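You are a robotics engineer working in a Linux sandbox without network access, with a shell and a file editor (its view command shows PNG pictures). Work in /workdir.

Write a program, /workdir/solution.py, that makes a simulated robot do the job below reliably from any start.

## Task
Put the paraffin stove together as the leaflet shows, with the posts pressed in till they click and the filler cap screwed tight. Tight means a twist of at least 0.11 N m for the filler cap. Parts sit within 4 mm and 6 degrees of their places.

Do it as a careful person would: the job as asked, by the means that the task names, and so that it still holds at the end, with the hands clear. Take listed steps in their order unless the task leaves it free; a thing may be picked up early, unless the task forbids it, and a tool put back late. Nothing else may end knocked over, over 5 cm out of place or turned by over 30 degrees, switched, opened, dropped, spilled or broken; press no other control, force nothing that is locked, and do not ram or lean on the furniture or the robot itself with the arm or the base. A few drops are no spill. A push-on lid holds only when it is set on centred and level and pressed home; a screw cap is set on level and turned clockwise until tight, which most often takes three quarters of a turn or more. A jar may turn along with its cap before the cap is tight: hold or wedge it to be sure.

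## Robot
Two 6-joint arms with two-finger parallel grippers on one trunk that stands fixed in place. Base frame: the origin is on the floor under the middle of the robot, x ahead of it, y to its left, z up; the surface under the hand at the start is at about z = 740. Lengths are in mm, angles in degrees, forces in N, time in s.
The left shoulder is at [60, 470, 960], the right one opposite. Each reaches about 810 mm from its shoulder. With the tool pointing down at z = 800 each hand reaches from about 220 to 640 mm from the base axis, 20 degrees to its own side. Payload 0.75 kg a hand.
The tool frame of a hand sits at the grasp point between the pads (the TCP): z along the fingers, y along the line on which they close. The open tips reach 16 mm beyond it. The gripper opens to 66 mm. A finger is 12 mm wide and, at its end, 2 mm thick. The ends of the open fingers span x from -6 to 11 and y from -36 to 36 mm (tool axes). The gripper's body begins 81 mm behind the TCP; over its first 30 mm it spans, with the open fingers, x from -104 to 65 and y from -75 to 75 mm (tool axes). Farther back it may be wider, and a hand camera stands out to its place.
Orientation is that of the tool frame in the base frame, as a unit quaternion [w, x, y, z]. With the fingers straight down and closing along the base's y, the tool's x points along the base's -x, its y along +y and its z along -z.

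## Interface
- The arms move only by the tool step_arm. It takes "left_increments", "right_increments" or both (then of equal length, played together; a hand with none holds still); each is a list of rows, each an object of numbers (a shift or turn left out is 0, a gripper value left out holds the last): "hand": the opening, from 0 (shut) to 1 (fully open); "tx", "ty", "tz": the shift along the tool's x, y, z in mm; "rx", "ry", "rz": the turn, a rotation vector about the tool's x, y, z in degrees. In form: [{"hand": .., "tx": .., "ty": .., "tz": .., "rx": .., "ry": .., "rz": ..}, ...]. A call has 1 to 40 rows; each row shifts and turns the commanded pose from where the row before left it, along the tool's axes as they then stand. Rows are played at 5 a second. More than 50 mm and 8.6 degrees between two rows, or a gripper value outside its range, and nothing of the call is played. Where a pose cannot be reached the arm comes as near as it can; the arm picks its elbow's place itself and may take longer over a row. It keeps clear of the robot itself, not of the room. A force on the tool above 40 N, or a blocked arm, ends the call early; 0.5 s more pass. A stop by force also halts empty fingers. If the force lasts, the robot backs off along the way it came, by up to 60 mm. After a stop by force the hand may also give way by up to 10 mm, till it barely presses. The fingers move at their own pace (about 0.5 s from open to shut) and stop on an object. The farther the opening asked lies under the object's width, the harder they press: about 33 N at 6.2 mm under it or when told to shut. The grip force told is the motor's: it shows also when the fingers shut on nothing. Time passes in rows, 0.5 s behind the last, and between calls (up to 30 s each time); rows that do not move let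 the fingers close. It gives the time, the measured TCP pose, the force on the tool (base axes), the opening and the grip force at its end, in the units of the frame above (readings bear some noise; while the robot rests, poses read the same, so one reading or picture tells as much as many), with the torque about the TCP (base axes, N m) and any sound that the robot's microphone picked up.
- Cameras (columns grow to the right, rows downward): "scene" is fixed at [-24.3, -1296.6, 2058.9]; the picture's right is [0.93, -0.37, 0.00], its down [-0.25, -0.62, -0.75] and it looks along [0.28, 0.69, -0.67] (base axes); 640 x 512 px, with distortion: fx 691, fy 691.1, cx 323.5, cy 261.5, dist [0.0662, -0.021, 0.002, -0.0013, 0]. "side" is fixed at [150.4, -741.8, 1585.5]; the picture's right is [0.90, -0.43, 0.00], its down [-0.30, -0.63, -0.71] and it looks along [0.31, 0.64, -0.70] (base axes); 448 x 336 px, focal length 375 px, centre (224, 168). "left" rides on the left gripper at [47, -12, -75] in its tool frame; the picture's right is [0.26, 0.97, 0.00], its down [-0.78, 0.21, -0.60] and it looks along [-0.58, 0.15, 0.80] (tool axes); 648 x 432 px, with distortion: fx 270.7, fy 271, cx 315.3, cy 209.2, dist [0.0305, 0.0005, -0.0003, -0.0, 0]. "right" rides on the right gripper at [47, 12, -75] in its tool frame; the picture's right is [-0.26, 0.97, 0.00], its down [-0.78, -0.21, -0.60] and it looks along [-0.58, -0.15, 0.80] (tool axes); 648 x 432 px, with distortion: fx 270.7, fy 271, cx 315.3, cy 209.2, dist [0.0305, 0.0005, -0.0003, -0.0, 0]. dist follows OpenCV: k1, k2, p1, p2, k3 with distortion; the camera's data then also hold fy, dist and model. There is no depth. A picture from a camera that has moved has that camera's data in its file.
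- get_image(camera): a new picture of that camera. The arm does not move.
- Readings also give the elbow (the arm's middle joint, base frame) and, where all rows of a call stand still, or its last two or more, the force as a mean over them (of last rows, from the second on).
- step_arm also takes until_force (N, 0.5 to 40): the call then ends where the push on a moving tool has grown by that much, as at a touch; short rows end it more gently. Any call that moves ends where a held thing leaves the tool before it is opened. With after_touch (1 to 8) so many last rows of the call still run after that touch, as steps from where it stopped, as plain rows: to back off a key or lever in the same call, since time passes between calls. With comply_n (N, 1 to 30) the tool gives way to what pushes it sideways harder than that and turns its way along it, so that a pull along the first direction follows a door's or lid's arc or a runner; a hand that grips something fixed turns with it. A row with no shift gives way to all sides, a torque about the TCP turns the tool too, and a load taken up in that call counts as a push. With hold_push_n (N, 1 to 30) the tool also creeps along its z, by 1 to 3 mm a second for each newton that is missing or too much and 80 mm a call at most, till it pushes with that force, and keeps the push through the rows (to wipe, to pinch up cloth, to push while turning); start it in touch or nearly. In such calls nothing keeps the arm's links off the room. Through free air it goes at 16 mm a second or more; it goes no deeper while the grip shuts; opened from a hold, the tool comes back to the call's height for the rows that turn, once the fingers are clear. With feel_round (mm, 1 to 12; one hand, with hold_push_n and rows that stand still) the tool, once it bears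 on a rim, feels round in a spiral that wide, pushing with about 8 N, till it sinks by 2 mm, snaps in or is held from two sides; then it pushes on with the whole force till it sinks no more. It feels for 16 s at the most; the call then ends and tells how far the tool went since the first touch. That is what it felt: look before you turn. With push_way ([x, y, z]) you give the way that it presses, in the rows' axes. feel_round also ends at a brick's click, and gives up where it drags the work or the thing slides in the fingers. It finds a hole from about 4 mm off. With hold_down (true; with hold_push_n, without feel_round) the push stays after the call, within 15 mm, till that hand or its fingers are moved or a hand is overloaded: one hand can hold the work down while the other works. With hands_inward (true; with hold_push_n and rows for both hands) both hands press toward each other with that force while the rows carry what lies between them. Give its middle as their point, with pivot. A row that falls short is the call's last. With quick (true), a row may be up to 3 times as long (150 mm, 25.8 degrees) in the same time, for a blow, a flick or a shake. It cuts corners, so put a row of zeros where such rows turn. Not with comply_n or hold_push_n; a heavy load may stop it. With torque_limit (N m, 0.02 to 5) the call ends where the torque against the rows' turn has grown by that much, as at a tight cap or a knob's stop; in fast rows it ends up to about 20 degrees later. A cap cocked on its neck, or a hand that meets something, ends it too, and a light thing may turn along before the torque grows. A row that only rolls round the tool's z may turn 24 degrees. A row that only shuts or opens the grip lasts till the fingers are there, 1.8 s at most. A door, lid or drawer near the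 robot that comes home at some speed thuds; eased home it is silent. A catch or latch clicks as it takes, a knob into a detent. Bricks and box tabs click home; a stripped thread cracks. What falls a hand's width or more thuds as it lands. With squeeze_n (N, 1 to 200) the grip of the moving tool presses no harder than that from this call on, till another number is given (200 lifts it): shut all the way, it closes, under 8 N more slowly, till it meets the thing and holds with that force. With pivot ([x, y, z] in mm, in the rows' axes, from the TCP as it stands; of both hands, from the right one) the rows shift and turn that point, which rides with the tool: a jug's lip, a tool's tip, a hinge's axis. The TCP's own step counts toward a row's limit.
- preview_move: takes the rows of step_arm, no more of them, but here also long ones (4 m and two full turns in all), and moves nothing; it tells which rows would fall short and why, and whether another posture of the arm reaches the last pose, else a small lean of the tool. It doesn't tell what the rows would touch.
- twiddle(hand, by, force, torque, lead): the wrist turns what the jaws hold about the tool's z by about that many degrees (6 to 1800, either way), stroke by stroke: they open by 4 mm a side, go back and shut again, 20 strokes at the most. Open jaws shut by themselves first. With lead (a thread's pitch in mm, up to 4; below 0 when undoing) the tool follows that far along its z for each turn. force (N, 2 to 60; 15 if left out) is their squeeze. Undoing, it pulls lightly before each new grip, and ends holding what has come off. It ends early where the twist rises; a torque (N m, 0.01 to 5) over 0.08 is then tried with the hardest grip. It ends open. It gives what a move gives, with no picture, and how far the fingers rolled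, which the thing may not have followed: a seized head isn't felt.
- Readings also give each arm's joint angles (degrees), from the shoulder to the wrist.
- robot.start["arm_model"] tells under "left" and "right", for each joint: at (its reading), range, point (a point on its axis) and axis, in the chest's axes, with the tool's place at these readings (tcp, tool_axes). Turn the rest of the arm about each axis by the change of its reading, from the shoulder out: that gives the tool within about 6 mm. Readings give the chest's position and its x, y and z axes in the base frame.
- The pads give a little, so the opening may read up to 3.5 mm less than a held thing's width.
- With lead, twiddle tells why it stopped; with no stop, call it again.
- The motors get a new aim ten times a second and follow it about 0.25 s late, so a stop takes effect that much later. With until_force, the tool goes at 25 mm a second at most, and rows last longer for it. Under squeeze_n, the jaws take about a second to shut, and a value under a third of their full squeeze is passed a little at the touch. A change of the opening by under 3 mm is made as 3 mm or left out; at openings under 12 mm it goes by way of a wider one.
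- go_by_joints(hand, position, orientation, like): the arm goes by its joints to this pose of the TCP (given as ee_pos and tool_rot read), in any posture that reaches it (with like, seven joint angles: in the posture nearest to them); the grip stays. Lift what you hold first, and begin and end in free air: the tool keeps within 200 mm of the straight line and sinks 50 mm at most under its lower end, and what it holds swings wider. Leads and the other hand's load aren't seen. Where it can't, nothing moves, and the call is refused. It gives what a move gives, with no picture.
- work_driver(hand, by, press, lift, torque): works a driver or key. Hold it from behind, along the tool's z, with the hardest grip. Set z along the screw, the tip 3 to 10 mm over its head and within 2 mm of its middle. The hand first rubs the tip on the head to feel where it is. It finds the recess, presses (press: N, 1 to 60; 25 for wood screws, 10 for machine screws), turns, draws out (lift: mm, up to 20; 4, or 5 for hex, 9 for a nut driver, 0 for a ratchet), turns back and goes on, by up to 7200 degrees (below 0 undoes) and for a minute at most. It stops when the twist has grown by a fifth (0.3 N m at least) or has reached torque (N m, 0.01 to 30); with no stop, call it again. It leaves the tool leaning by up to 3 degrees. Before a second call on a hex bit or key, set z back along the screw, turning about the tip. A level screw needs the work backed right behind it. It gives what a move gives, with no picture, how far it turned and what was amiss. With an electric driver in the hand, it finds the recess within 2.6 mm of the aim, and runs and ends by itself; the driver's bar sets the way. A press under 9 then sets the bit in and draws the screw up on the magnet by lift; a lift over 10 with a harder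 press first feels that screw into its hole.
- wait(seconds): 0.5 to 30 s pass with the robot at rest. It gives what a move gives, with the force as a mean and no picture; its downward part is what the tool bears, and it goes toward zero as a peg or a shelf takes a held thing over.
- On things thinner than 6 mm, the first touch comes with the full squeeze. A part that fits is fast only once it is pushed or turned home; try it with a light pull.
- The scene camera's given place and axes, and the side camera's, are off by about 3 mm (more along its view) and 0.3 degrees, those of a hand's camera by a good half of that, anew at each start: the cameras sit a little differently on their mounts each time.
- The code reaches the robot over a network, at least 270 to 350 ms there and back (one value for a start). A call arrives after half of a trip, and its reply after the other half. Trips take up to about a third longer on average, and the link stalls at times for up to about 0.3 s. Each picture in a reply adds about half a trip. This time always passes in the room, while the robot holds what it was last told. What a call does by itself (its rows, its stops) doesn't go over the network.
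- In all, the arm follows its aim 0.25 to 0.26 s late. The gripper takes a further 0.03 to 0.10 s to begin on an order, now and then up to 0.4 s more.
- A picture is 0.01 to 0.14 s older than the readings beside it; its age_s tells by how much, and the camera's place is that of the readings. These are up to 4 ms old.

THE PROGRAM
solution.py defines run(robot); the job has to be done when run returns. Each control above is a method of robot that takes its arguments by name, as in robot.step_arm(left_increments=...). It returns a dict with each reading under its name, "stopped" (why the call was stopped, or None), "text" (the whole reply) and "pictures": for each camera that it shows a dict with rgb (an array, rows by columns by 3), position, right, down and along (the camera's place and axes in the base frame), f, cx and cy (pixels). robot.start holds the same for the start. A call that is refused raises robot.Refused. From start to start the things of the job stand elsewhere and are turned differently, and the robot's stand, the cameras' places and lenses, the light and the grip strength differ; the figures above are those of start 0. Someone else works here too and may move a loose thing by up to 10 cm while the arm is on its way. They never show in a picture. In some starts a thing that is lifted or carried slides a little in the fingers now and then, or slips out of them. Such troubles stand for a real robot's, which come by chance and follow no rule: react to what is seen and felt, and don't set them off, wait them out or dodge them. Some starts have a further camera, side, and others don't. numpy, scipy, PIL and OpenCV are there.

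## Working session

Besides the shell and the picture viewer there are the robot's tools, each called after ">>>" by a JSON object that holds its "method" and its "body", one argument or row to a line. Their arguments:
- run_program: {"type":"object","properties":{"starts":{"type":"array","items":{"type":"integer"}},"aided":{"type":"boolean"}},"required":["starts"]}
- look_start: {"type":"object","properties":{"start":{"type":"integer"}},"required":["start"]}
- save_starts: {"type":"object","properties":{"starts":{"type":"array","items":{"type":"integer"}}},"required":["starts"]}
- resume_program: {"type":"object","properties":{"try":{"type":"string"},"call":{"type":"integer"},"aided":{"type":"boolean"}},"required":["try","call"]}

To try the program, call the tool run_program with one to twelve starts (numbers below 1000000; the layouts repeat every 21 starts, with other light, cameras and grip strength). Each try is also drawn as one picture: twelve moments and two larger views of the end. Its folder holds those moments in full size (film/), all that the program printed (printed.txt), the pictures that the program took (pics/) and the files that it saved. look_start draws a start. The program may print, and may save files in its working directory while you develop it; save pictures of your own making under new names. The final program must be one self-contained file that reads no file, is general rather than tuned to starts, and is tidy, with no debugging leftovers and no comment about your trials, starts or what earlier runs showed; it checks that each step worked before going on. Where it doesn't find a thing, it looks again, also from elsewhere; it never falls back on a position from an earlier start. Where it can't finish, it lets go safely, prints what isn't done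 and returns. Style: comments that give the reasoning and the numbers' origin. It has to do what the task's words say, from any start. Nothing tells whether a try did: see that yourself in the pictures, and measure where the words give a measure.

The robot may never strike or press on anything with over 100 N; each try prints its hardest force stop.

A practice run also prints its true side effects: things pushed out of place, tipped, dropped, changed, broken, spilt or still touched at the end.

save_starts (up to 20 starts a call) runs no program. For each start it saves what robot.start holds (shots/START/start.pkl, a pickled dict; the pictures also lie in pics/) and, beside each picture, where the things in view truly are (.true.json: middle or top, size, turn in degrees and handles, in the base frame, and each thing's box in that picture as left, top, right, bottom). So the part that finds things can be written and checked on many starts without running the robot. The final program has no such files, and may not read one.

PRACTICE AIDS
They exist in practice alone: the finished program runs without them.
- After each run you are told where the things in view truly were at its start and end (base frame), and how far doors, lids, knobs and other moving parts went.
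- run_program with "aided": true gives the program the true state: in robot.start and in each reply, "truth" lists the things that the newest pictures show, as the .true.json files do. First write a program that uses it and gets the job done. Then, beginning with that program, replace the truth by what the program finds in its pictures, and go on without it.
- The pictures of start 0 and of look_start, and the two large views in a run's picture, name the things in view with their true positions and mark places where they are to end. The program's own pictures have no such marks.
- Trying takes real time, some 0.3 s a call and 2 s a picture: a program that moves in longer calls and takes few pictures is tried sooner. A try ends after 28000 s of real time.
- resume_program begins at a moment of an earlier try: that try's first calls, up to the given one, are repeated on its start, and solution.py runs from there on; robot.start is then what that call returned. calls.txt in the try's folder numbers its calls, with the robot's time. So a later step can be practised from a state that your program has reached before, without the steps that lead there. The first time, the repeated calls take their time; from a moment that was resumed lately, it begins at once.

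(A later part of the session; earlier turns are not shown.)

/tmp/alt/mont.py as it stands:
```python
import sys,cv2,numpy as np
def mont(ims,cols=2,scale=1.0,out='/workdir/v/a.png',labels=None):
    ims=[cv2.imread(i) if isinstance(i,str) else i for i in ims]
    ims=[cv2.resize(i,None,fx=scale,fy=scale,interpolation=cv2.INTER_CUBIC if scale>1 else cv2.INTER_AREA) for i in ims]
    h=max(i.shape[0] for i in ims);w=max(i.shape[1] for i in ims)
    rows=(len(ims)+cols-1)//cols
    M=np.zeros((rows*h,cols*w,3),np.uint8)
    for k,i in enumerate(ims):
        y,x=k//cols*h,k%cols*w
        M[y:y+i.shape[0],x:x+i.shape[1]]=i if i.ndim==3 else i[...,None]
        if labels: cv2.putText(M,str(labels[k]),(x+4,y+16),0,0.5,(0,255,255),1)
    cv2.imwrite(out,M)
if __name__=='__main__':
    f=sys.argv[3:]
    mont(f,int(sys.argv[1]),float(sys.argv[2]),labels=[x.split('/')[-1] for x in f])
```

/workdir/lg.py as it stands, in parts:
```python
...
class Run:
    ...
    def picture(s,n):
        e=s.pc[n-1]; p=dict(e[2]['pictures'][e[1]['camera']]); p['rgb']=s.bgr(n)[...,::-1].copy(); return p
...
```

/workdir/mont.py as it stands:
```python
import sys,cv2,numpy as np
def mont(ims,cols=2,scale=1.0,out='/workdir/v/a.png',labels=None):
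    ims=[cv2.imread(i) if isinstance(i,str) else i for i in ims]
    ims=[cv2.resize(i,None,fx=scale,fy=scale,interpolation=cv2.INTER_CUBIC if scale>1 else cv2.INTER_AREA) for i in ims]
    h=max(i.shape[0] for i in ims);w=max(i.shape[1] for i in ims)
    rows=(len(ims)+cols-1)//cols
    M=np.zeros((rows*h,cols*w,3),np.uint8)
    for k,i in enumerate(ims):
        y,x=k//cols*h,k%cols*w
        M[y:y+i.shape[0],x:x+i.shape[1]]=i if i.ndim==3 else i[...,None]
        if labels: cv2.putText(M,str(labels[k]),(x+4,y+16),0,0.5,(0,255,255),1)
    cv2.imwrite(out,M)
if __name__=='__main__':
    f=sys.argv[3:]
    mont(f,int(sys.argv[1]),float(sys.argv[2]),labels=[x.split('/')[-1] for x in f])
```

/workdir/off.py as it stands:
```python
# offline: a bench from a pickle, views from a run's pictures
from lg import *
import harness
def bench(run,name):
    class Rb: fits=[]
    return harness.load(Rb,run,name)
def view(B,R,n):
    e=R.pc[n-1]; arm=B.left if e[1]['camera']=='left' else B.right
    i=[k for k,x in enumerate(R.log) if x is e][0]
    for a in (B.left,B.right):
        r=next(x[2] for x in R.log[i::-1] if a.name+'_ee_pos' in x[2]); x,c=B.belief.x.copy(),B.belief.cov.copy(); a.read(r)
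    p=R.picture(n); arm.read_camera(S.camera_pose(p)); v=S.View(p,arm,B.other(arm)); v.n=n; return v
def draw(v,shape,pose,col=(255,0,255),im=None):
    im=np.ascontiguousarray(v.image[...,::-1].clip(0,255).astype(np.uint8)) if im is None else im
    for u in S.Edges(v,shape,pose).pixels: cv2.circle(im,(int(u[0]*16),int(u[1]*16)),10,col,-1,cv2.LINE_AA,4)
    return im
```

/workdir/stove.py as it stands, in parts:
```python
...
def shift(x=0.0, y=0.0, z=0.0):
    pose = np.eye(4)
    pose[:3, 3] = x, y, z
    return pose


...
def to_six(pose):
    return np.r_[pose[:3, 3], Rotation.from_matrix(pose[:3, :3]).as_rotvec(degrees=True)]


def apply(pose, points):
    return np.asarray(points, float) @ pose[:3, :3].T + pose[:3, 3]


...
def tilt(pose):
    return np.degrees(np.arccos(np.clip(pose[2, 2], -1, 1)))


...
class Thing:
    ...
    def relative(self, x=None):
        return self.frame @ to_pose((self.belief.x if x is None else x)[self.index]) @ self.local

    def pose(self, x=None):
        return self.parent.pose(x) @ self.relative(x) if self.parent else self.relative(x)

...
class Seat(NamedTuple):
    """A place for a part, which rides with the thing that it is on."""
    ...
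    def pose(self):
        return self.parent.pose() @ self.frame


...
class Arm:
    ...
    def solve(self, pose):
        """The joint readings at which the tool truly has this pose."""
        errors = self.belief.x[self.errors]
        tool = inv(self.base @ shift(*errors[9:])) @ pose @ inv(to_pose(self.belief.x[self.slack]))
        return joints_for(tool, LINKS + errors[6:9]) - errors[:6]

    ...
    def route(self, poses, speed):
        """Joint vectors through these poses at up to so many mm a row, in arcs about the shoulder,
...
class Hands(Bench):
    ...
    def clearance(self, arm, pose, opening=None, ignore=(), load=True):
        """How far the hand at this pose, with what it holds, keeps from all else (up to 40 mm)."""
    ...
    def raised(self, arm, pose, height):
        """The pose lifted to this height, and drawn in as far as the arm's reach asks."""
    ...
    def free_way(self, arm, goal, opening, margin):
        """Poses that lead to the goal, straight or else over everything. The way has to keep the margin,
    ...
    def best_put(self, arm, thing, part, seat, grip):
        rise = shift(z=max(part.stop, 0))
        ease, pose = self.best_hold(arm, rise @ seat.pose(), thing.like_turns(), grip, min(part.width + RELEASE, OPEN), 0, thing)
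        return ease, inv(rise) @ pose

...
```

```bash
cd /workdir && for s in 14 15 16 17; do echo "### $s"; sed -n '/DROP/,$p' runs/058_start$s/dev.txt | grep -v '   evidence\|^miss\|   press\|making room\|  guess\|pictures from\|^held\|^pressed\|snap\|click\|-inf\|== saved' | cut -c1-190 | head -30; done; cat src/d_arm.py
```

```text
### 14
>> DROP post row 6 at [619.59 400.2  893.54]
Trying again, as the post slipped out.
   found post mid [620.18 418.64 810.78] axis [ 0. -0.  1.] | truth [[626.0, 454.0, 814.0]]
plan post left 13.6 26.0 [-13.  49.  64.  28.  56. -68.] [-41.  40.  70.  -2.  46.   9.]
grasp [-0.13 -0.41 -0.86] opening 8.4 [0.4, 0.4]
  lower 0.3,0.9,11.1 -1.2,0.1,7.8 -0.5,0.6,6.5 0.1,0.3,4.4 0.3,0.1,0.8 0.8,0.1,-1.5 -0.1,-0.1,-5.1 -0.6,-0.7,-14.2 2.6,-2.6,-15.8/5 z 2.2 tilt 0.3 [ 1.3 -1.7  7. ]
plan post left 12.4 38.0 [ -1.  40.  84. -11.  19.  17.] [-54.  59.  40.   4.  44.  -4.]
grasp [ 0.84 -0.16  0.  ] opening 8.4 [0.58, 0.58]
  lower -0.8,1.1,9.8 -1.1,2.0,3.7 0.7,-1.1,4.7 0.6,-0.9,4.2 0.1,-0.7,1.3 -0.0,0.2,-0.1 0.4,-0.6,-0.8 -0.4,-0.3,-3.9 -0.3,-0.1,-7.3 -0.6,-0.2,-14.9 0.3,-1.2,-15.2/5 z 2.8 tilt 0.1 [0.7 0.  5.
real 352s cpu 47s calls 148
### 15
>> DROP post row 3 at [641.49 406.93 834.93]
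Trying again, as the post slipped out.
   found post mid [640.55 407.01 810.63] axis [-0. -0.  1.] | truth [[604.0, 12.0, 864.0]]
plan post left 13.0 26.0 [  0.  52.  58. -24.  56.  64.] [-42.  36.  77.   4.  42.  -7.]
grasp [-0.02  0.34 -0.79] opening 8.5 [0.56, 0.56]
  lower -0.9,-0.1,9.9 -0.9,0.2,7.4 -0.6,0.4,6.3 0.6,-0.3,5.7 1.3,0.2,2.6 0.0,-0.4,0.9 0.1,-1.0,-1.2 0.4,0.0,-4.5 -0.1,0.3,-14.2 0.9,-0.1,-15.6/2 3.3,-1.6,-16.0/7 z 2.0 tilt 0.9 [0.9 0.1 8.2]
plan post left 14.4 38.0 [-9. 44. 77. -3. 21.  6.] [-53.  52.  53.  -3.  37.   7.]
grasp [-0.99 -1.02  0.19] opening 8.5 [0.64, 0.64]
  lower -1.3,0.2,7.2 -0.9,1.3,6.1 2.7,0.4,7.5 -4.1,2.0,3.5 -0.4,-1.1,5.6 0.9,-1.0,4.9 0.8,-0.4,4.5 0.5,0.3,1.7 1.8,-1.5,1.3 0.1,-1.1,-3.1 0.5,-0.9,-5.3/2 -0.2,-0.8,-15.1 -0.2,-0.8,-15.2/3 1.
real 371s cpu 49s calls 157
### 16
>> DROP post row 3 at [578.2  439.91 832.86]
Trying again, as the post slipped out.
  rod [632.32 437.06  29.67] [-0.95  0.24  0.22] 93.95
   found post mid [632.39 437.07 766.72] axis [ 0.95 -0.24 -0.22] | truth [[580.0, 486.0, 814.0]]
plan post left 12.1 38.0 [ -5.  36.  93.  47.  28. -74.] [-52.  57.  44.   4.  42.  -9.]
grasp [-0.46 -0.66  1.36] opening 8.5 [0.59, 0.6]
  lower -1.3,0.4,9.8 -0.2,2.4,4.1 -1.4,1.7,3.0 -0.8,1.5,3.2 1.7,-3.4,4.6 -0.8,2.2,1.3 -0.7,1.1,-0.1 1.4,-3.9,0.6 0.7,-0.7,-1.2 0.6,-0.5,-2.1 0.4,-0.1,-5.3 1.3,-0.3,-14.0 1.9,-2.4,-14.7/7 z 3
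turn round 10.2 624 [-12.49   0.    69.53   0.    75.     0.  ] [-2. 69. 39. -2. 71. 11.] [252.42 126.75 742.96] [ 0.87  0.5  -0.  ] [ -57.   42.   99.   22.   41. -107.]
  close look 13.9 [632.39 436.06 766.59] [ 0.95 -0.22 -0.23]
Trying again, as the post lies the other way round.
plan post left -4.0 17.0 [-1. 49. 77. -7. 38. 15.] [-60.  50.  71.  64.  71.  65.]
turn round 10.4 1032 [-12.49   0.    66.47 142.8    0.   109.58] [-3. 68. 40. -2. 70. 10.] [252.42 126.75 742.93] [ 0.87  0.5  -0.  ] [-43.  44.  95. -22.  47. 120.]
  close look 16.4 [632.37 436.03 766.34] [-0.95  0.22  0.23]
grasp [0.26 0.64 7.21] opening 6.5 [0.24, 0.24]
plan post left 11.2 30.0 [-32.  52.  86. -32.  62. 136.] [-60.  50.  71.  64.  71.  65.]
  close look 18.5 [309.66 160.26 742.27] [ 0.86  0.5  -0.01]
grasp [-1.98  0.64 -2.88] opening 8.5 [0.28, 0.29]
Trying again, as the post does not show in the fingers.
  lower 2.5,-0.1,14.4 0.9,-0.8,9.7 0.5,-1.4,6.5 0.0,0.7,4.9 0.2,0.0,3.3 -0.1,-0.6,1.6 -0.2,-0.9,-1.2 0.8,-0.8,-1.6/3 1.8,-0.7,-1.6/6 z 16.4 tilt 1.0 [-0.7  1.5  6.9]
Trying again, as the post did not go in.
  lower 1.4,-0.4,11.9 1.0,0.1,8.2 -0.3,-0.4,4.8 0.3,-0.6,2.9 1.0,-0.9,1.6 0.3,-0.5,1.3 -0.2,-0.3,-1.6/2 0.5,-0.8,-1.6/4 1.5,-1.1,-1.7/5 z 16.3 tilt 1.1 [ 0.2 -1.3  5.9]
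Trying again, as the post did not go in.
Trying again, as the post does not show in the fingers.
Trying again, as the post does not show in the fingers.
Trying again, as the post does not show in the fingers.
  lower 1.8,-0.7,13.2 -0.3,-1.4,9.9 -0.6,0.6,6.2 -0.5,1.3,4.5 0.2,0.9,3.5 -0.0,-1.2,2.4 0.7,0.6,1.7 -0.1,-0.2,1.4 -0.4,-0.6,-1.1 -0.1,-0.5,-2.5 0.7,-0.6,-2.6/3 1.9,-1.0,-2.7/5 z 15.3 tilt 0.
TROUBLE the post did not go in
real 489s cpu 73s calls 230
### 17
>> DROP post row 3 at [664.06 389.6  833.06]
Trying again, as the post slipped out.
  rod [704.13 395.93  41.79] [ 0.88  0.21 -0.43] 66.47
   found post mid [704.01 395.7  782.26] axis [ 0.88  0.22 -0.43] | truth [[556.0, 45.0, 864.0]]
plan post left 15.9 38.0 [-8. 50. 67. -6. 27.  8.] [-54.  45.  66.  -7.  33.   9.]
grasp [ 1.6  -0.16 -1.38] opening 8.4 [0.63, 0.63]
  lower -0.5,0.2,11.2 -0.2,0.2,9.1 -0.0,-0.3,6.2 -0.5,-0.3,2.8 0.7,0.6,-0.9 -0.7,-0.3,-3.6 0.1,-0.2,-6.7 0.0,0.5,-14.4 0.1,-0.2,-15.5 0.9,-2.5,-15.6/5 z 2.4 tilt 0.7 [-0.2 -0.1  6.1]
turn round 2.1 1140 [-10.91   0.    24.58   0.    45.     0.  ] [ -9.  63.  47.  10.  54. -30.] [310.   626.49 745.82] [ 0. -1. -0.] [ 49.  48. 103. -31.  69. 159.]
  close look 9.5 [707.11 394.02 782.91] [ 0.9   0.22 -0.37]
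Trying again, as the post lies the other way round.
plan post left 12.7 24.0 [-10.  59.  55.  14.  45. -34.] [-61.  46.  66.  43.  82.  65.]
plan post left 12.7 24.0 [-10.  59.  55.  14.  45. -34.] [-61.  46.  66.  43.  82.  65.]
  close look 3.1 [705.08 392.97 784.73] [-0.89 -0.22  0.4 ]
grasp [2.87 1.27 4.06] opening 8.7 [0.2, 0.21]
  lower 2.8,-0.5,14.9 2.8,-2.2,13.1 2.8,-2.0,13.3/7 z 31.3 tilt 1.4 [ 1.7 -3.7 15.4]
Trying again, as the post did not go in.
  [177] !! step_arm stopped in row 2 (left hand): the held thing left the tool; the commanded pose is now the measured one ['heard: thud', 'stopped in row 2 (left hand): the held thing left 
Trying again, as stopped in row 2 (left hand): the held thing left the tool; the commanded pose is now the measured one.
  rod [251.27 194.    47.39] [-0.6  -0.44  0.67] 82.29
   found post mid [251.27 193.92 786.86] axis [-0.6  -0.44  0.67] | truth [[557.0, 45.0, 864.0]]
plan post left 12.1 12.0 [-52.  24. 112. -17.  46. -78.] [-65.  52.  66.  57.  89.  57.]
plan post left 12.1 12.0 [-52.  24. 112. -17.  46. -78.] [-65.  52.  66.  57.  89.  57.]
  close look 12.4 [251.14 191.   784.91] [-0.62 -0.47  0.63]
grasp [1.14 0.97 6.06] opening 0.0 [0.19, 0.19]
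Trying again, as the fingers missed the post.
  rod [230.52 190.47  27.95] [-0.83 -0.41  0.38] 73.02
   found post mid [230.51 190.42 767.47] axis [-0.83 -0.41  0.37] | truth [[557.0, 45.0, 864.0]]
plan post left -30.1 8.0 [-69.  28. 114.  12.  41.  73.] [ -65.   53.   65.   57.   89. -123.]
turn round 11.7 1284 [-11.5    0.    68.   127.28   0.   127.28] [-45.  34. 111. -30.  47. -50.] [360.   493.49 745.08] [-0.  1.  0.] [ 18.  32. 118.   0.  30. 106.]
  close look 12.2 [235.02 183.47 767.  ] [-0.77 -0.53  0.37]
# ---------------------------------------------------------------- the arms

# Upper arm, forearm and hand, from robot.start["arm_model"]. Joint vectors here are: azimuth, upper
# arm from the vertical, elbow, forearm roll, wrist pitch, wrist roll.
LINKS = np.array([305.85, 300.0, 199.7])
OPEN = 66.0
# The joint readings are off by some degrees, the links and the shoulder by some millimetres.
ARM_SIGMAS = np.r_[[2.0] * 3, [3.0] * 3, [2.0] * 3, [1.5] * 3]
MOUNT_SIGMAS = np.r_[[1.5] * 3, [0.3] * 3]
# What these leave unexplained; it changes as the arm moves on.
SLACK_SIGMAS = np.r_[[0.7] * 3, [0.15] * 3]
# Degrees that each joint gives for a N m, measured by pressing.
COMPLIANCE = np.array([0, 0.17, 0.155, 1.5, 0.4, 1.5])


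def joint_frames(q, links=LINKS):
    """The frames at shoulder, elbow, wrist and tool, from the shoulder's place."""
    shoulder = turn('z', q[0]) @ turn('y', q[1])
    elbow = shoulder @ shift(z=links[0]) @ turn('y', q[2])
    wrist = elbow @ shift(z=links[1]) @ turn('z', q[3]) @ turn('y', q[4])
    return shoulder, elbow, wrist, wrist @ turn('z', q[5]) @ shift(z=links[2])


def joints_for(tool, links=LINKS):
    upper, fore, hand = links
    wrist = apply(tool, (0, 0, -hand))
    span = min(norm(wrist), upper + fore - 1e-3)
    slant = np.degrees(np.arctan2(norm(wrist[:2]), wrist[2]))
    first = slant - np.degrees(np.arccos((upper ** 2 + span ** 2 - fore ** 2) / (2 * upper * span)))
    second = slant + np.degrees(np.arccos((fore ** 2 + span ** 2 - upper ** 2) / (2 * fore * span)))
    rest = (turn('z', bearing(wrist)) @ turn('y', second)).T @ tool
    return np.r_[bearing(wrist), first, second - first, Rotation.from_matrix(rest[:3, :3]).as_euler('ZYZ', degrees=True)]


def lattice(low, high, step):
    axes = [np.linspace(a, b, 2 + int((b - a) / step)) for a, b in zip(low, high)]
    return np.stack(np.meshgrid(*axes), -1).reshape(-1, 3)


def finger_points(opening):
    """Measured in pictures: a finger widens from 12 to 48 mm and thickens from 3 to 24 mm."""
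    x, y, z = lattice((-1, 0, -55), (1, 1, 16.5), 7).T
    x, y, z = np.r_[x, 0 * x], np.r_[y, y], np.r_[z, z]
    half = np.c_[x * np.interp(z, (-55, 16.5), (24, 6)), opening / 2 + y * np.interp(z, (-55, -10, 16.5), (24, 12.5, 3)), z]
    return np.vstack([half, half * (1, -1, 1)])


def body_points(side):
    """The fingers' rail, the camera, the motor and the wrist."""
    return np.vstack([lattice((-24, -75, -100), (24, 75, -70), 16),
                      lattice((36, -12.7 * side - 13, -95), (65, -12.7 * side + 13, -66), 11),
                      lattice((-104, -28, -135), (-30, 28, -95), 20), lattice((-32, -32, -240), (32, 32, -100), 33)])


def camera_mount(side):
    """The hand camera's pose in the tool frame: it looks at a point 10 mm behind the TCP."""
    place = np.array([47.3, -12.7 * side, -75.0])
    along = ((0, 0, -10) - place) / norm((0, 0, -10) - place)
    right = np.array([along[1], -along[0], 0]) / norm(along[:2])
    mount = shift(*place)
    mount[:3, :3] = np.c_[right, np.cross(along, right), along]
    return mount


class Arm:
    """Moves one hand to true poses, by making up for the reading's errors and the joints' friction."""

    def __init__(self, robot, belief, name):
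        self.robot, self.belief, self.name = robot, belief, name
        self.side = 1 if name == 'left' else -1
        self.base = shift(*np.add(robot.start['chest position'], (60, 470 * self.side, 0)))
        self.mount, self.body = camera_mount(self.side), body_points(self.side)
        self.held, self.part, self.least_opening = None, None, 0.0
        self.pair, self.tree = (), (None, None)
        self.errors, self.mount_errors = belief.add(ARM_SIGMAS), belief.add(MOUNT_SIGMAS)
        self.slack = belief.add(SLACK_SIGMAS)
        self.reading_bias, self.pictures, self.hues = np.zeros(6), 0, []
        self.drag, self.way = np.zeros((2, 6)), np.zeros(6)
        self.q, self.heard = None, ''
        self.read(robot.start)
        self.command, self.anchored = self.q, False

    # -- where it is

    def read(self, reply):
        w, x, y, z = reply[self.name + '_tool_rot']
        self.reading = shift(*reply[self.name + '_ee_pos'])
        self.reading[:3, :3] = Rotation.from_quat([x, y, z, w]).as_matrix()
        self.opening, self.posture = reply[self.name + '_opening'], reply[self.name + '_joint angles']
        self.heard += str(reply.get('heard') or '') + ' '
        self.force = np.array(reply[self.name + '_ft_force'])
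        self.torque = np.array(reply[self.name + '_wrist_torque'])
        q = joints_for(inv(self.base) @ self.reading @ to_pose(self.reading_bias))
        if self.q is not None:
            # Some 60 degrees of joint motion make the slack a new one.
            self.belief.fade(self.slack, SLACK_SIGMAS, np.exp(-norm(q - self.q) / 60))
        self.q = q

    def read_camera(self, camera):
        """A picture's camera pose is the finer reading; the other one is trimmed to agree with it."""
        tool = camera @ inv(self.mount)
        self.pictures += 1
        self.reading_bias += (to_six(inv(self.reading) @ tool) - self.reading_bias) / min(self.pictures, 15)
        self.q = joints_for(inv(self.base) @ tool)

    def pose(self, x=None, q=None):
        x = self.belief.x if x is None else x
        errors = x[self.errors]
        tool = joint_frames((self.q if q is None else q) + errors[:6], LINKS + errors[6:9])[-1]
        return self.base @ shift(*errors[9:]) @ tool @ to_pose(x[self.slack])

    def has_clicked(self):
        """Whether a push fit has snapped home, and not popped out since."""
        return max(self.heard.rfind('snap'), self.heard.rfind('click')) > self.heard.rfind('pop')

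    def depends(self):
        return set(self.errors) | set(self.slack)

    def solve(self, pose):
        """The joint readings at which the tool truly has this pose."""
        errors = self.belief.x[self.errors]
        tool = inv(self.base @ shift(*errors[9:])) @ pose @ inv(to_pose(self.belief.x[self.slack]))
        return joints_for(tool, LINKS + errors[6:9]) - errors[:6]

    def can_reach(self, pose, bend=22):
        """The elbow has to stay bent and the wrist too, or friction cannot be made up for."""
        q = self.solve(pose)
        return q[1] < 76 and q[2] > bend and abs(q[3]) < 100 and 10 < q[4] < 120 and abs(q[5]) < 160

    def outside(self):
        """A search tree of points on the hand and along the forearm."""
        if self.tree[0] is not self.q:
            _, elbow, wrist, _ = (self.base @ frame for frame in joint_frames(self.q))
            forearm = apply(elbow, lattice((-35, -35, 0), (35, 35, LINKS[1]), 40))
            hand = apply(self.pose(), np.vstack([self.body, finger_points(self.opening)]))
            self.tree = self.q, cKDTree(np.vstack([forearm, hand]))
        return self.tree[1]

    def heading(self, place):
        return bearing(np.subtract(place[:2], self.base[:2, 3]))

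    # -- moving

    def lag(self, q, way):
        """How far the joints rest from their command after moving this way (-1, 0 or 1 each): sag
        and friction, both growing with the levers (m) of the arm's weight; fitted to free moves."""
        shoulder, elbow, wrist, tool = joint_frames(q)
        at_elbow, at_wrist, at_tool = (frame[:3, 3] @ polar(1e-3, q[0]) for frame in (elbow, wrist, tool))
        hand = np.cross(tool[:3, 3] - wrist[:3, 3], (0, 0, -1e-3))
        upper = 0.35 * at_elbow + 0.5 * at_wrist + 0.15 * at_tool
        sag = np.array([0, 0.05 + 3.36 * upper, 1.57 * (0.7 * at_wrist + 0.3 * at_tool - at_elbow),
                        4.6 * hand @ elbow[:3, 2], 1.1 * hand @ wrist[:3, 1], 0])
        friction = np.array([0.11, 0.47 + 1.78 * upper, 0.4, 0.12, 0.2, 0.19])
        return sag - way * friction + self.drag[0] + way * self.drag[1]

    def call(self, control, **arguments):
        try:
            reply = control(**arguments)
        except self.robot.Refused as refusal:
            self.anchored = False
            raise Trouble(f'a move of the {self.name} arm was refused: {refusal}')
        self.read(reply)
        if reply['stopped'] or (self.held and self.opening < self.least_opening):
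            # Both arms now hold where they are, by commands that can only be guessed.
            for arm in self.pair:
                arm.read(reply)
                arm.command, arm.way, arm.anchored = arm.q - arm.lag(arm.q, 0), np.zeros(6), False
            raise Trouble(reply['stopped'] or f'the {self.held.name} slipped out')

    def jump(self, pose):
        """Go by the joints. As this command is absolute, the rows after it start from a known pose."""
        q = self.solve(pose)
        command = q - self.lag(q, 0)
        aim = self.base @ joint_frames(command)[-1]
        x, y, z, w = Rotation.from_matrix(aim[:3, :3]).as_quat()
        self.command, self.way, self.anchored = command, np.zeros(6), True
        self.call(self.robot.go_by_joints, hand=self.name, position=list(aim[:3, 3]), orientation=[w, x, y, z], like=self.posture)

    def send(self, commands, widths=(), **options):
        """Play commanded joint vectors, one a row, with the openings (mm) of the first rows."""
        rows, before = [], joint_frames(self.command)[-1]
        for q, width in zip(commands, list(widths) + [None] * len(commands)):
            after = joint_frames(q)[-1]
            step = to_six(inv(before) @ after)
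            count = int(np.ceil(max(norm(step[:3]) / 48, norm(step[3:]) / 8.4, 1e-9)))
            stations = [before @ to_pose(step * k / count) for k in range(count + 1)]
            for a, b in zip(stations, stations[1:]):
                rows.append(dict(zip(('tx', 'ty', 'tz', 'rx', 'ry', 'rz'), map(float, to_six(inv(a) @ b)))))
                if width is not None:
                    rows[-1]['hand'] = float(np.clip(width / OPEN, 0, 1))
            before = after
        for first in range(0, len(rows), 40):
            self.call(self.robot.step_arm, **{self.name + '_increments': rows[first:first + 40]}, **options)
        self.command = commands[-1]

    def follow(self, path, width=None):
        """Lead the joints along a path. Each command runs ahead by the friction; the last one takes
        that lead back, since a joint creeps on as long as it is left under tension."""
        commands, before, way = [], self.q, np.zeros(6)
        pace = np.clip(np.abs(np.subtract(path, self.q)).max(0) / 0.05, 0, 1)
        for q in path:
            way = np.where(np.abs(q - before) > 1e-4, np.sign(q - before) * pace, way)
            commands.append(q - self.lag(q, way))
            before = q
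        commands += [commands[-1]] * 2 + [path[-1] - self.lag(path[-1], 0)]
        self.way = np.zeros(6)
        self.send(commands, [width])
        miss = np.clip(self.q - path[-1], -0.8, 0.8)
        self.drag += 0.15 * miss, 0.08 * miss * way

    def route(self, poses, speed):
        """Joint vectors through these poses at up to so many mm a row, in arcs about the shoulder,
        easing in at the start and out at the end."""
        def unroll(pose):
            heading = self.heading(pose[:3, 3])
            return heading, turn('z', -heading) @ inv(self.base) @ pose

        stops = [unroll(pose) for pose in [self.pose()] + list(poses)]
        legs = [(b[0] - a[0], to_six(inv(a[1]) @ b[1])) for a, b in zip(stops, stops[1:])]
        # A degree counts as 10 mm at the shoulder and as 5 mm at the tool.
        marks = np.cumsum([0] + [max(np.hypot(10 * swing, norm(step[:3])), 5 * norm(step[3:]), 1e-6) for swing, step in legs])
        count = int(np.ceil(1.5 * marks[-1] / speed))
        share = np.arange(1, count + 1) / count
        path = []
        for mark in marks[-1] * share ** 2 * (3 - 2 * share):
            leg = min(np.searchsorted(marks, mark), len(legs)) - 1
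            part = (mark - marks[leg]) / (marks[leg + 1] - marks[leg])
            (heading, start), (swing, step) = stops[leg], legs[leg]
            path.append(self.solve(self.base @ turn('z', heading + part * swing) @ start @ to_pose(part * step)))
        return path

    def move(self, *poses, speed=36, width=None):
        self.follow(self.route(poses, speed), width)

    def settle(self, pose, within):
        """If the last move missed its pose, aim again, past it by a share of the misses."""
        aim = pose
        for _ in range(3):
            miss = self.pose()[:3, 3] - pose[:3, 3]
            log('miss', miss, self.q - self.solve(aim), self.drag[:, 1:3].ravel())
            if norm(miss) < within:
                return
            aim = shift(*-miss / 2) @ aim
            self.move(aim)

    def sideways(self, point, aside):
        """The change of azimuth and wrist that moves a point of the hand or its load aside."""
        pose = self.pose()
        wrist = apply(pose, (0, 0, -LINKS[2]))
        frame = shift(*wrist) @ turn('z', self.heading(wrist))
        out, across = np.dot(aside, frame[:2, :2])
        change = self.solve(frame @ turn('y', -np.degrees(out / (wrist[2] - point[2]))) @ inv(frame) @ pose) - self.q
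        change[0] += np.degrees(across / norm(point[:2] - self.base[:2, 3]))
        return change

    def sink(self, down, sideways=0):
        """Carry the command on downward by so much. Joints that keep their direction keep their
        friction and follow closely. So shoulder and elbow only sink, and any way aside is left to
        the azimuth and the wrist, which turn back easily."""
        rate = self.solve(shift(z=-1) @ self.pose()) - self.q
        change = down * rate + sideways
        way = np.where(np.abs(change) > (0.025, 9, 9, 0.08, 0.08, 0.1), np.sign(change), self.way)
        way[1:3] = np.clip(rate[1:3] / 0.015, -1, 1)
        start = self.command + self.lag(self.q, self.way) - self.lag(self.q, way)
        self.way, rows = way, 2 + int(down / 5)
        self.send([start + change * k / rows for k in range(1, rows + 1)])

    def press(self, force, point, sideways=0):
        """Bear harder by so many newtons on a point. To sink on would tip the hand over, so each joint
        is given just the lead that makes its share of a plumb force."""
        local = apply(inv(self.pose()), point)
        levers = [(apply(self.pose(q=self.q + step), local)[2] - point[2]) / np.radians(1000) for step in np.eye(6)]
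        change = -force * np.multiply(levers, COMPLIANCE) + sideways
        self.send([self.command + change / 2, self.command + change])

    def relax(self, width=None):
        """Take all tension out of the joints, and only then move the fingers."""
        self.way = np.zeros(6)
        self.send([self.q - self.lag(self.q, 0)] * 2, [None, width])

    def grip(self, width, **options):
        self.send([self.command], [width], **options)
```

```bash
cd /workdir && cat lg.py && cat > t86.py <<'EOF'
from off import *
ims=[];lab=[]
for r in (10,11,13,16,17):
    R=Run(f'058_start{r}'); seen=set()
    for f in R.fits:
        if f['name']=='post' and S.norm(f['pose'][:3,3])<260 and S.tilt(f['cam']@f['pose'])>40 and f['n'] not in seen and len(seen)<4:
            seen.add(f['n']); p=R.picture(f['n']); im=np.ascontiguousarray(p['rgb'][...,::-1])
            c=S.apply(f['pose'],(0,0,68)); c=c[:2]/c[2]*p['f']+(p['cx'],p['cy'])
            ims.append(cv2.getRectSubPix(im,(300,300),tuple(map(float,c)))); lab.append(f'{r}:{f["n"]}')
mont(ims,5,1,labels=lab)
EOF
python3 t86.py
```

```text
import pickle,glob,cv2,numpy as np,stove as S
from mont import mont
np.set_printoptions(precision=2,suppress=True,linewidth=200)
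def rundir(r): return sorted(glob.glob(f'/workdir/runs/{r}*'))[0]
class Run:
    def __init__(s,r):
        s.d=rundir(r); D=pickle.load(open(s.d+'/log.pkl','rb')); s.log=D['log']; s.fits=D['fits']; s.D=D
        s.pc=[e for e in s.log if e[0]=='get_image']; f=sorted(glob.glob(s.d+'/pics/*.png'),key=lambda p:int(p.split('/')[-1].split('_')[0])); s.files=f[len(f)-len(s.pc):]
    def bgr(s,n): return cv2.imread(s.files[n-1])
    def picture(s,n):
        e=s.pc[n-1]; p=dict(e[2]['pictures'][e[1]['camera']]); p['rgb']=s.bgr(n)[...,::-1].copy(); return p
    def view(s,n,free=None):
        class A:
            hues=s.__dict__.setdefault('hues',{}).setdefault(s.pc[n-1][1]['camera'],[]); q=None; opening=66; belief=S.Belief(); mount=np.eye(4); mount_errors=belief.add(np.zeros(6))
            def pose(s,x=None,q=None): return S.shift(0,0,0)
        h=S.View.hide; S.View.hide=lambda *a:None; v=S.View(s.picture(n),A(),A()); S.View.hide=h
        if free is not None: v.free=np.unpackbits(free).reshape(v.free.shape).astype(np.float32)
        return v
    def show(s,f,size=420,pose=None,prior=True,full=False,draw=True):
        v=s.view(f['n'],f['free']); T=f['pose']@S.to_pose(f['change']) if pose is None else pose
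        E=S.Edges(v,f['shape'],T,f['others']); E0=S.Edges(v,f['shape'],f['pose'],f['others'])
        uv=np.vstack([E.pixels,E0.pixels]) 
        if not len(uv) or full: uv=np.array([[0,0],[648,432.]])
        c=(uv.max(0)+uv.min(0))/2; hw=max((uv.max(0)-uv.min(0)).max()/2*(1 if full else 1.1)+(0 if full else 8),35)
        k=size/2/hw; M=np.array([[k,0,size/2-k*c[0]],[0,k,size/2-k*c[1]]]); im=cv2.warpAffine(s.bgr(f['n']),M,(size,size),flags=cv2.INTER_CUBIC)
        for e,col in ([(E0,(255,255,0))] if prior else [])+[(E,(255,0,255))]:
            for u in (e.pixels@M[:,:2].T+M[:,2]) if draw else (): cv2.circle(im,(int(u[0]*16),int(u[1]*16)),13,col,-1,cv2.LINE_AA,4)
        cv2.putText(im,f"{f['n']} {f['arm'][0]} {f['name']} {f['score']:.2f}",(4,14),0,.5,(0,255,255),1); return im
```

View /workdir/v/a.png

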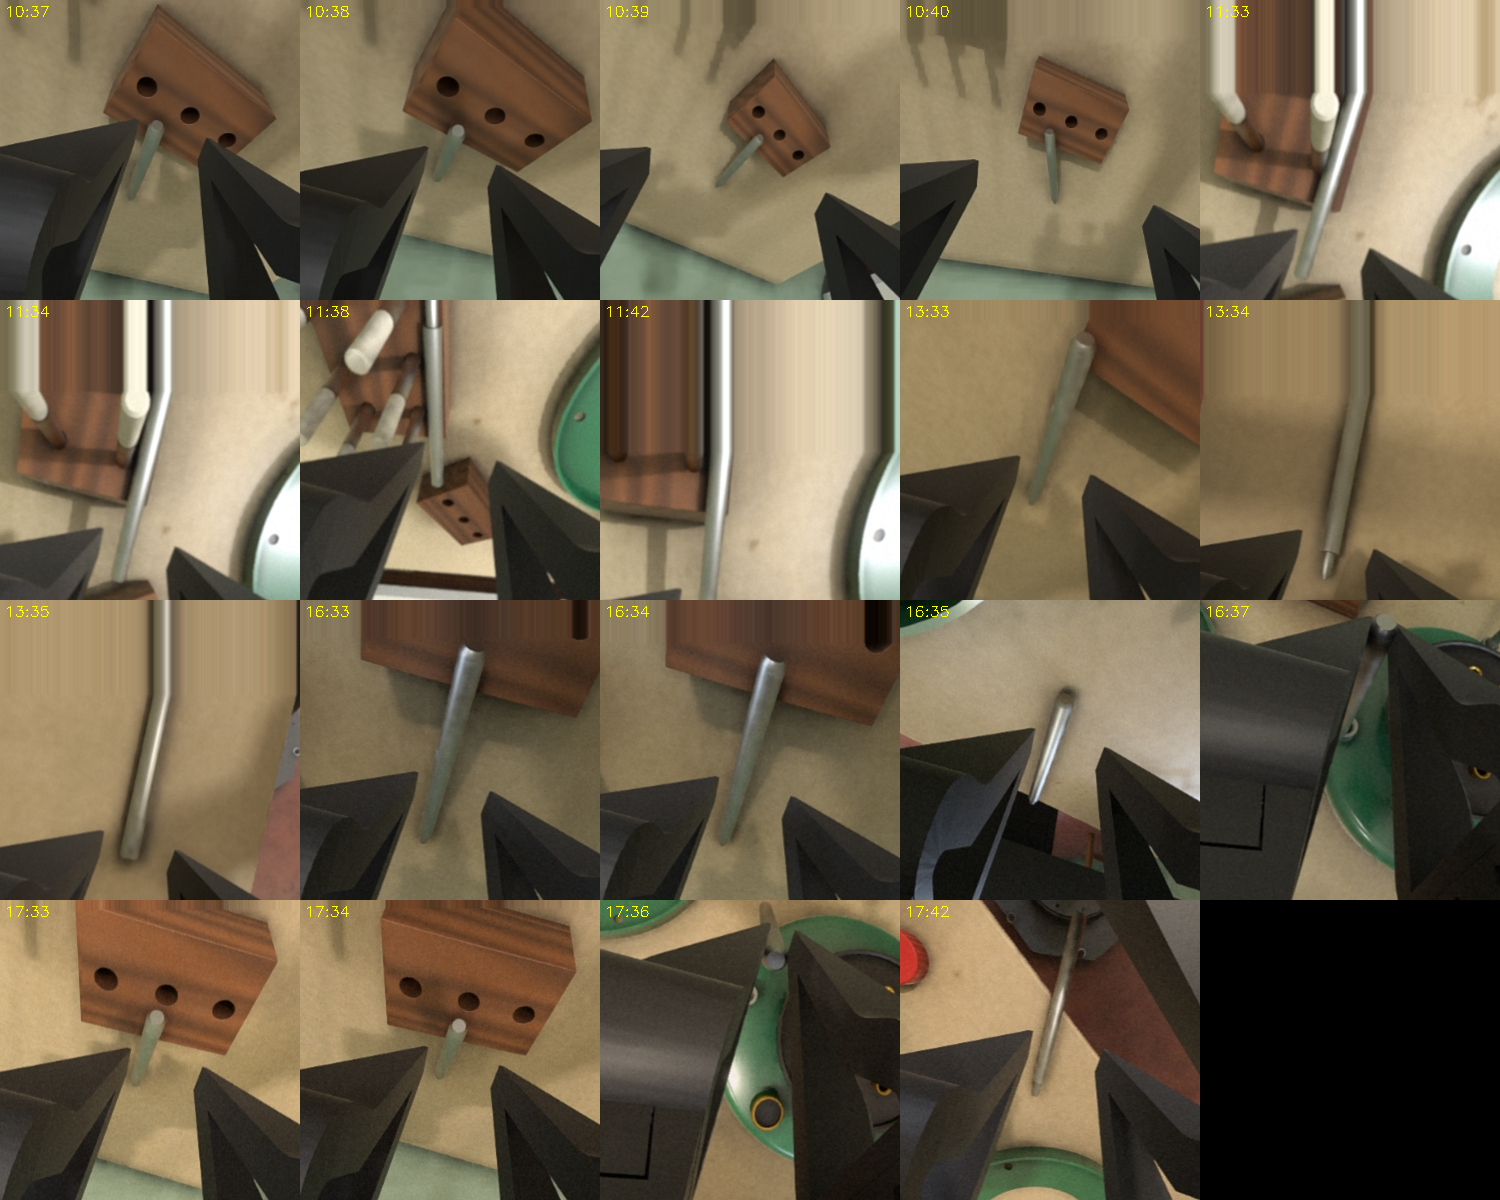

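```bash
cd /workdir && cat > t87.py <<'EOF'
from off import *
B=bench('058_start11','end'); a=B.left; th=a.held
print(a.q,S.to_six(a.pose()),S.to_six(th.relative()),B.right.q, S.to_six(B.right.pose()))
for k in range(3):
    seat=S.Seat(B.tank,S.shift(*S.SOCKETS[k][:2],S.POST_FOOT))
    e,put=B.best_put(a,th,a.part,seat,S.inv(th.relative())); goal=B.aim(a,seat,40,put); print(k,e,a.solve(goal),B.clearance(a,goal),B.clearance(a,a.pose()), B.free_way(a,goal,a.opening,6) is not None)
    if k==0:
        up,over=B.raised(a,a.pose(),1050),B.raised(a,goal,1050)
        for q in a.route([up,over,goal],40): print(q,round(B.clearance(a,a.pose(q=q)),1),a.pose(q=q)[:3,3])
EOF
python3 t87.py
```

```text
[ 28.76  44.96  96.57 -14.88  80.31 -12.67] [ 334.24  552.02  803.31   69.31 -119.08   29.7 ] [  75.56   -0.01   88.84   -0.   -136.09    0.  ] [ 25.32  -9.5  104.27   1.73  70.83  -4.93] [ 329.43 -339.72 1040.05  -36.95  161.24    4.97]
0 0.7722437856607378 [-39.83  62.78  28.37   1.    45.01  13.52] -0.35954116737322295 34.59879873375857 True
[ 28.79  44.63  96.81 -14.85  80.4  -12.68] 35.0 [333.36 551.76 804.84]
[ 28.89  43.66  97.52 -14.77  80.67 -12.72] 36.1 [330.75 550.98 809.31]
[ 29.05  42.07  98.64 -14.63  81.14 -12.8 ] 38.0 [326.51 549.71 816.59]
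[ 29.27  39.9  100.1  -14.44  81.86 -12.92] 40.0 [320.71 547.98 826.54]
[ 29.57  37.17 101.82 -14.19  82.87 -13.11] 40.0 [313.44 545.81 839.02]
[ 29.93  33.91 103.7  -13.9   84.25 -13.37] 40.0 [304.78 543.22 853.88]
[ 30.37  30.15 105.64 -13.55  86.06 -13.71] 38.5 [294.81 540.24 871.  ]
[ 30.89  25.93 107.52 -13.16  88.38 -14.16] 27.3 [283.61 536.9  890.22]
[ 31.51  21.3  109.23 -12.75  91.28 -14.69] 40.0 [271.26 533.21 911.41]
[ 32.23  16.33 110.65 -12.33  94.83 -15.32] 32.3 [257.86 529.21 934.42]
[ 33.07  11.12 111.63 -11.93  99.06 -16.02] 20.0 [243.47 524.91 959.12]
[ 34.06   5.79 112.06 -11.59 103.98 -16.76] 7.5 [228.17 520.34 985.37]
[ 35.22   0.5  111.82 -11.31 109.56 -17.49] -4.6 [ 212.07  515.53 1013.02]
[ 36.57  -4.56 110.82 -11.12 115.72 -18.17] -15.6 [ 195.22  510.49 1041.93]
[ 33.14  -4.2  107.56 -11.39 115.5  -18.43] -9.9 [ 209.07  509.47 1050.  ]
[ 28.01  -1.83 103.57 -11.45 112.73 -18.29] 5.6 [ 235.5   508.03 1050.  ]
[ 23.06   0.6   99.53 -11.14 109.92 -17.87] 24.9 [ 262.77  504.13 1050.  ]
[ 18.27   3.07  95.48 -10.55 107.06 -17.2 ] 40.0 [ 290.6  497.6 1050. ]
[ 13.64   5.58  91.45  -9.72 104.15 -16.31] 40.0 [ 318.69  488.32 1050.  ]
[  9.17   8.12  87.46  -8.73 101.18 -15.25] 40.0 [ 346.7  476.2 1050. ]
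[  4.85  10.67  83.55  -7.62  98.13 -14.02] 40.0 [ 374.3   461.25 1050.  ]
[  0.69  13.24  79.73  -6.45  95.01 -12.66] 40.0 [ 401.17  443.5  1050.  ]
[ -3.31  15.82  76.01  -5.24  91.81 -11.18] 40.0 [ 426.99  423.08 1050.  ]
[-7.15 18.42 72.38 -4.05 88.53 -9.6 ] 40.0 [ 451.45  400.13 1050.  ]
[-10.83  21.03  68.85  -2.9   85.2   -7.94] 40.0 [ 474.29  374.89 1050.  ]
[-14.34  23.67  65.39  -1.83  81.82  -6.21] 40.0 [ 495.27  347.61 1050.  ]
[-17.69  26.35  61.99  -0.86  78.44  -4.42] 40.0 [ 514.22  318.62 1050.  ]
[-20.86  29.07  58.6   -0.01  75.09  -2.58] 40.0 [ 530.98  288.26 1050.  ]
[-23.87  31.84  55.18   0.71  71.81  -0.7 ] 40.0 [ 545.48  256.9  1050.  ]
[-26.69  34.68  51.7    1.29  68.65   1.21] 40.0 [ 557.7   224.95 1050.  ]
[-29.35  37.59  48.09   1.71  65.68   3.14] 40.0 [ 567.65  192.81 1050.  ]
[-31.82  40.6   44.3    1.98  62.97   5.08] 40.0 [ 575.42  160.9  1050.  ]
[-34.12  43.71  40.27   2.1   60.57   7.01] 40.0 [ 581.16  129.63 1050.  ]
[-36.24  46.96  35.9    2.08  58.56   8.92] 40.0 [ 585.03   99.39 1050.  ]
[-38.19  50.38  31.1    1.95  57.05  10.76] 40.0 [ 587.27   70.58 1050.  ]
[-39.77  53.78  26.48   1.74  55.86  12.35] 20.2 [ 588.65   45.83 1047.64]
[-39.79  55.16  28.11   1.58  52.86  12.64] 13.6 [ 593.7    41.77 1026.09]
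[-39.8   56.7   28.95   1.43  50.49  12.89] 7.7 [ 598.2    38.16 1006.91]
[-39.81  58.25  29.25   1.3   48.64  13.09] 2.6 [602.11  35.03 990.25]
[-39.81  59.71  29.2    1.19  47.24  13.25] -1.7 [605.39  32.39 976.27]
[-39.82  60.97  28.96   1.11  46.22  13.38] -4.8 [608.    30.29 965.11]
[-39.83  61.94  28.68   1.05  45.54  13.46] -2.4 [609.92  28.76 956.95]
[-39.83  62.56  28.45   1.02  45.14  13.51] -0.9 [611.09  27.82 951.94]
[-39.83  62.78  28.37   1.    45.01  13.52] -0.4 [611.49  27.49 950.24]
1 1.0805204074726507 [-34.79  29.11  87.08 -35.86  31.25  66.6 ] -0.19717340439554754 34.59879873375857 True
2 10.615009852195405 [-54.12  47.96  55.82   4.69  32.19   8.03] 20.767051950928703 34.59879873375857 False
```

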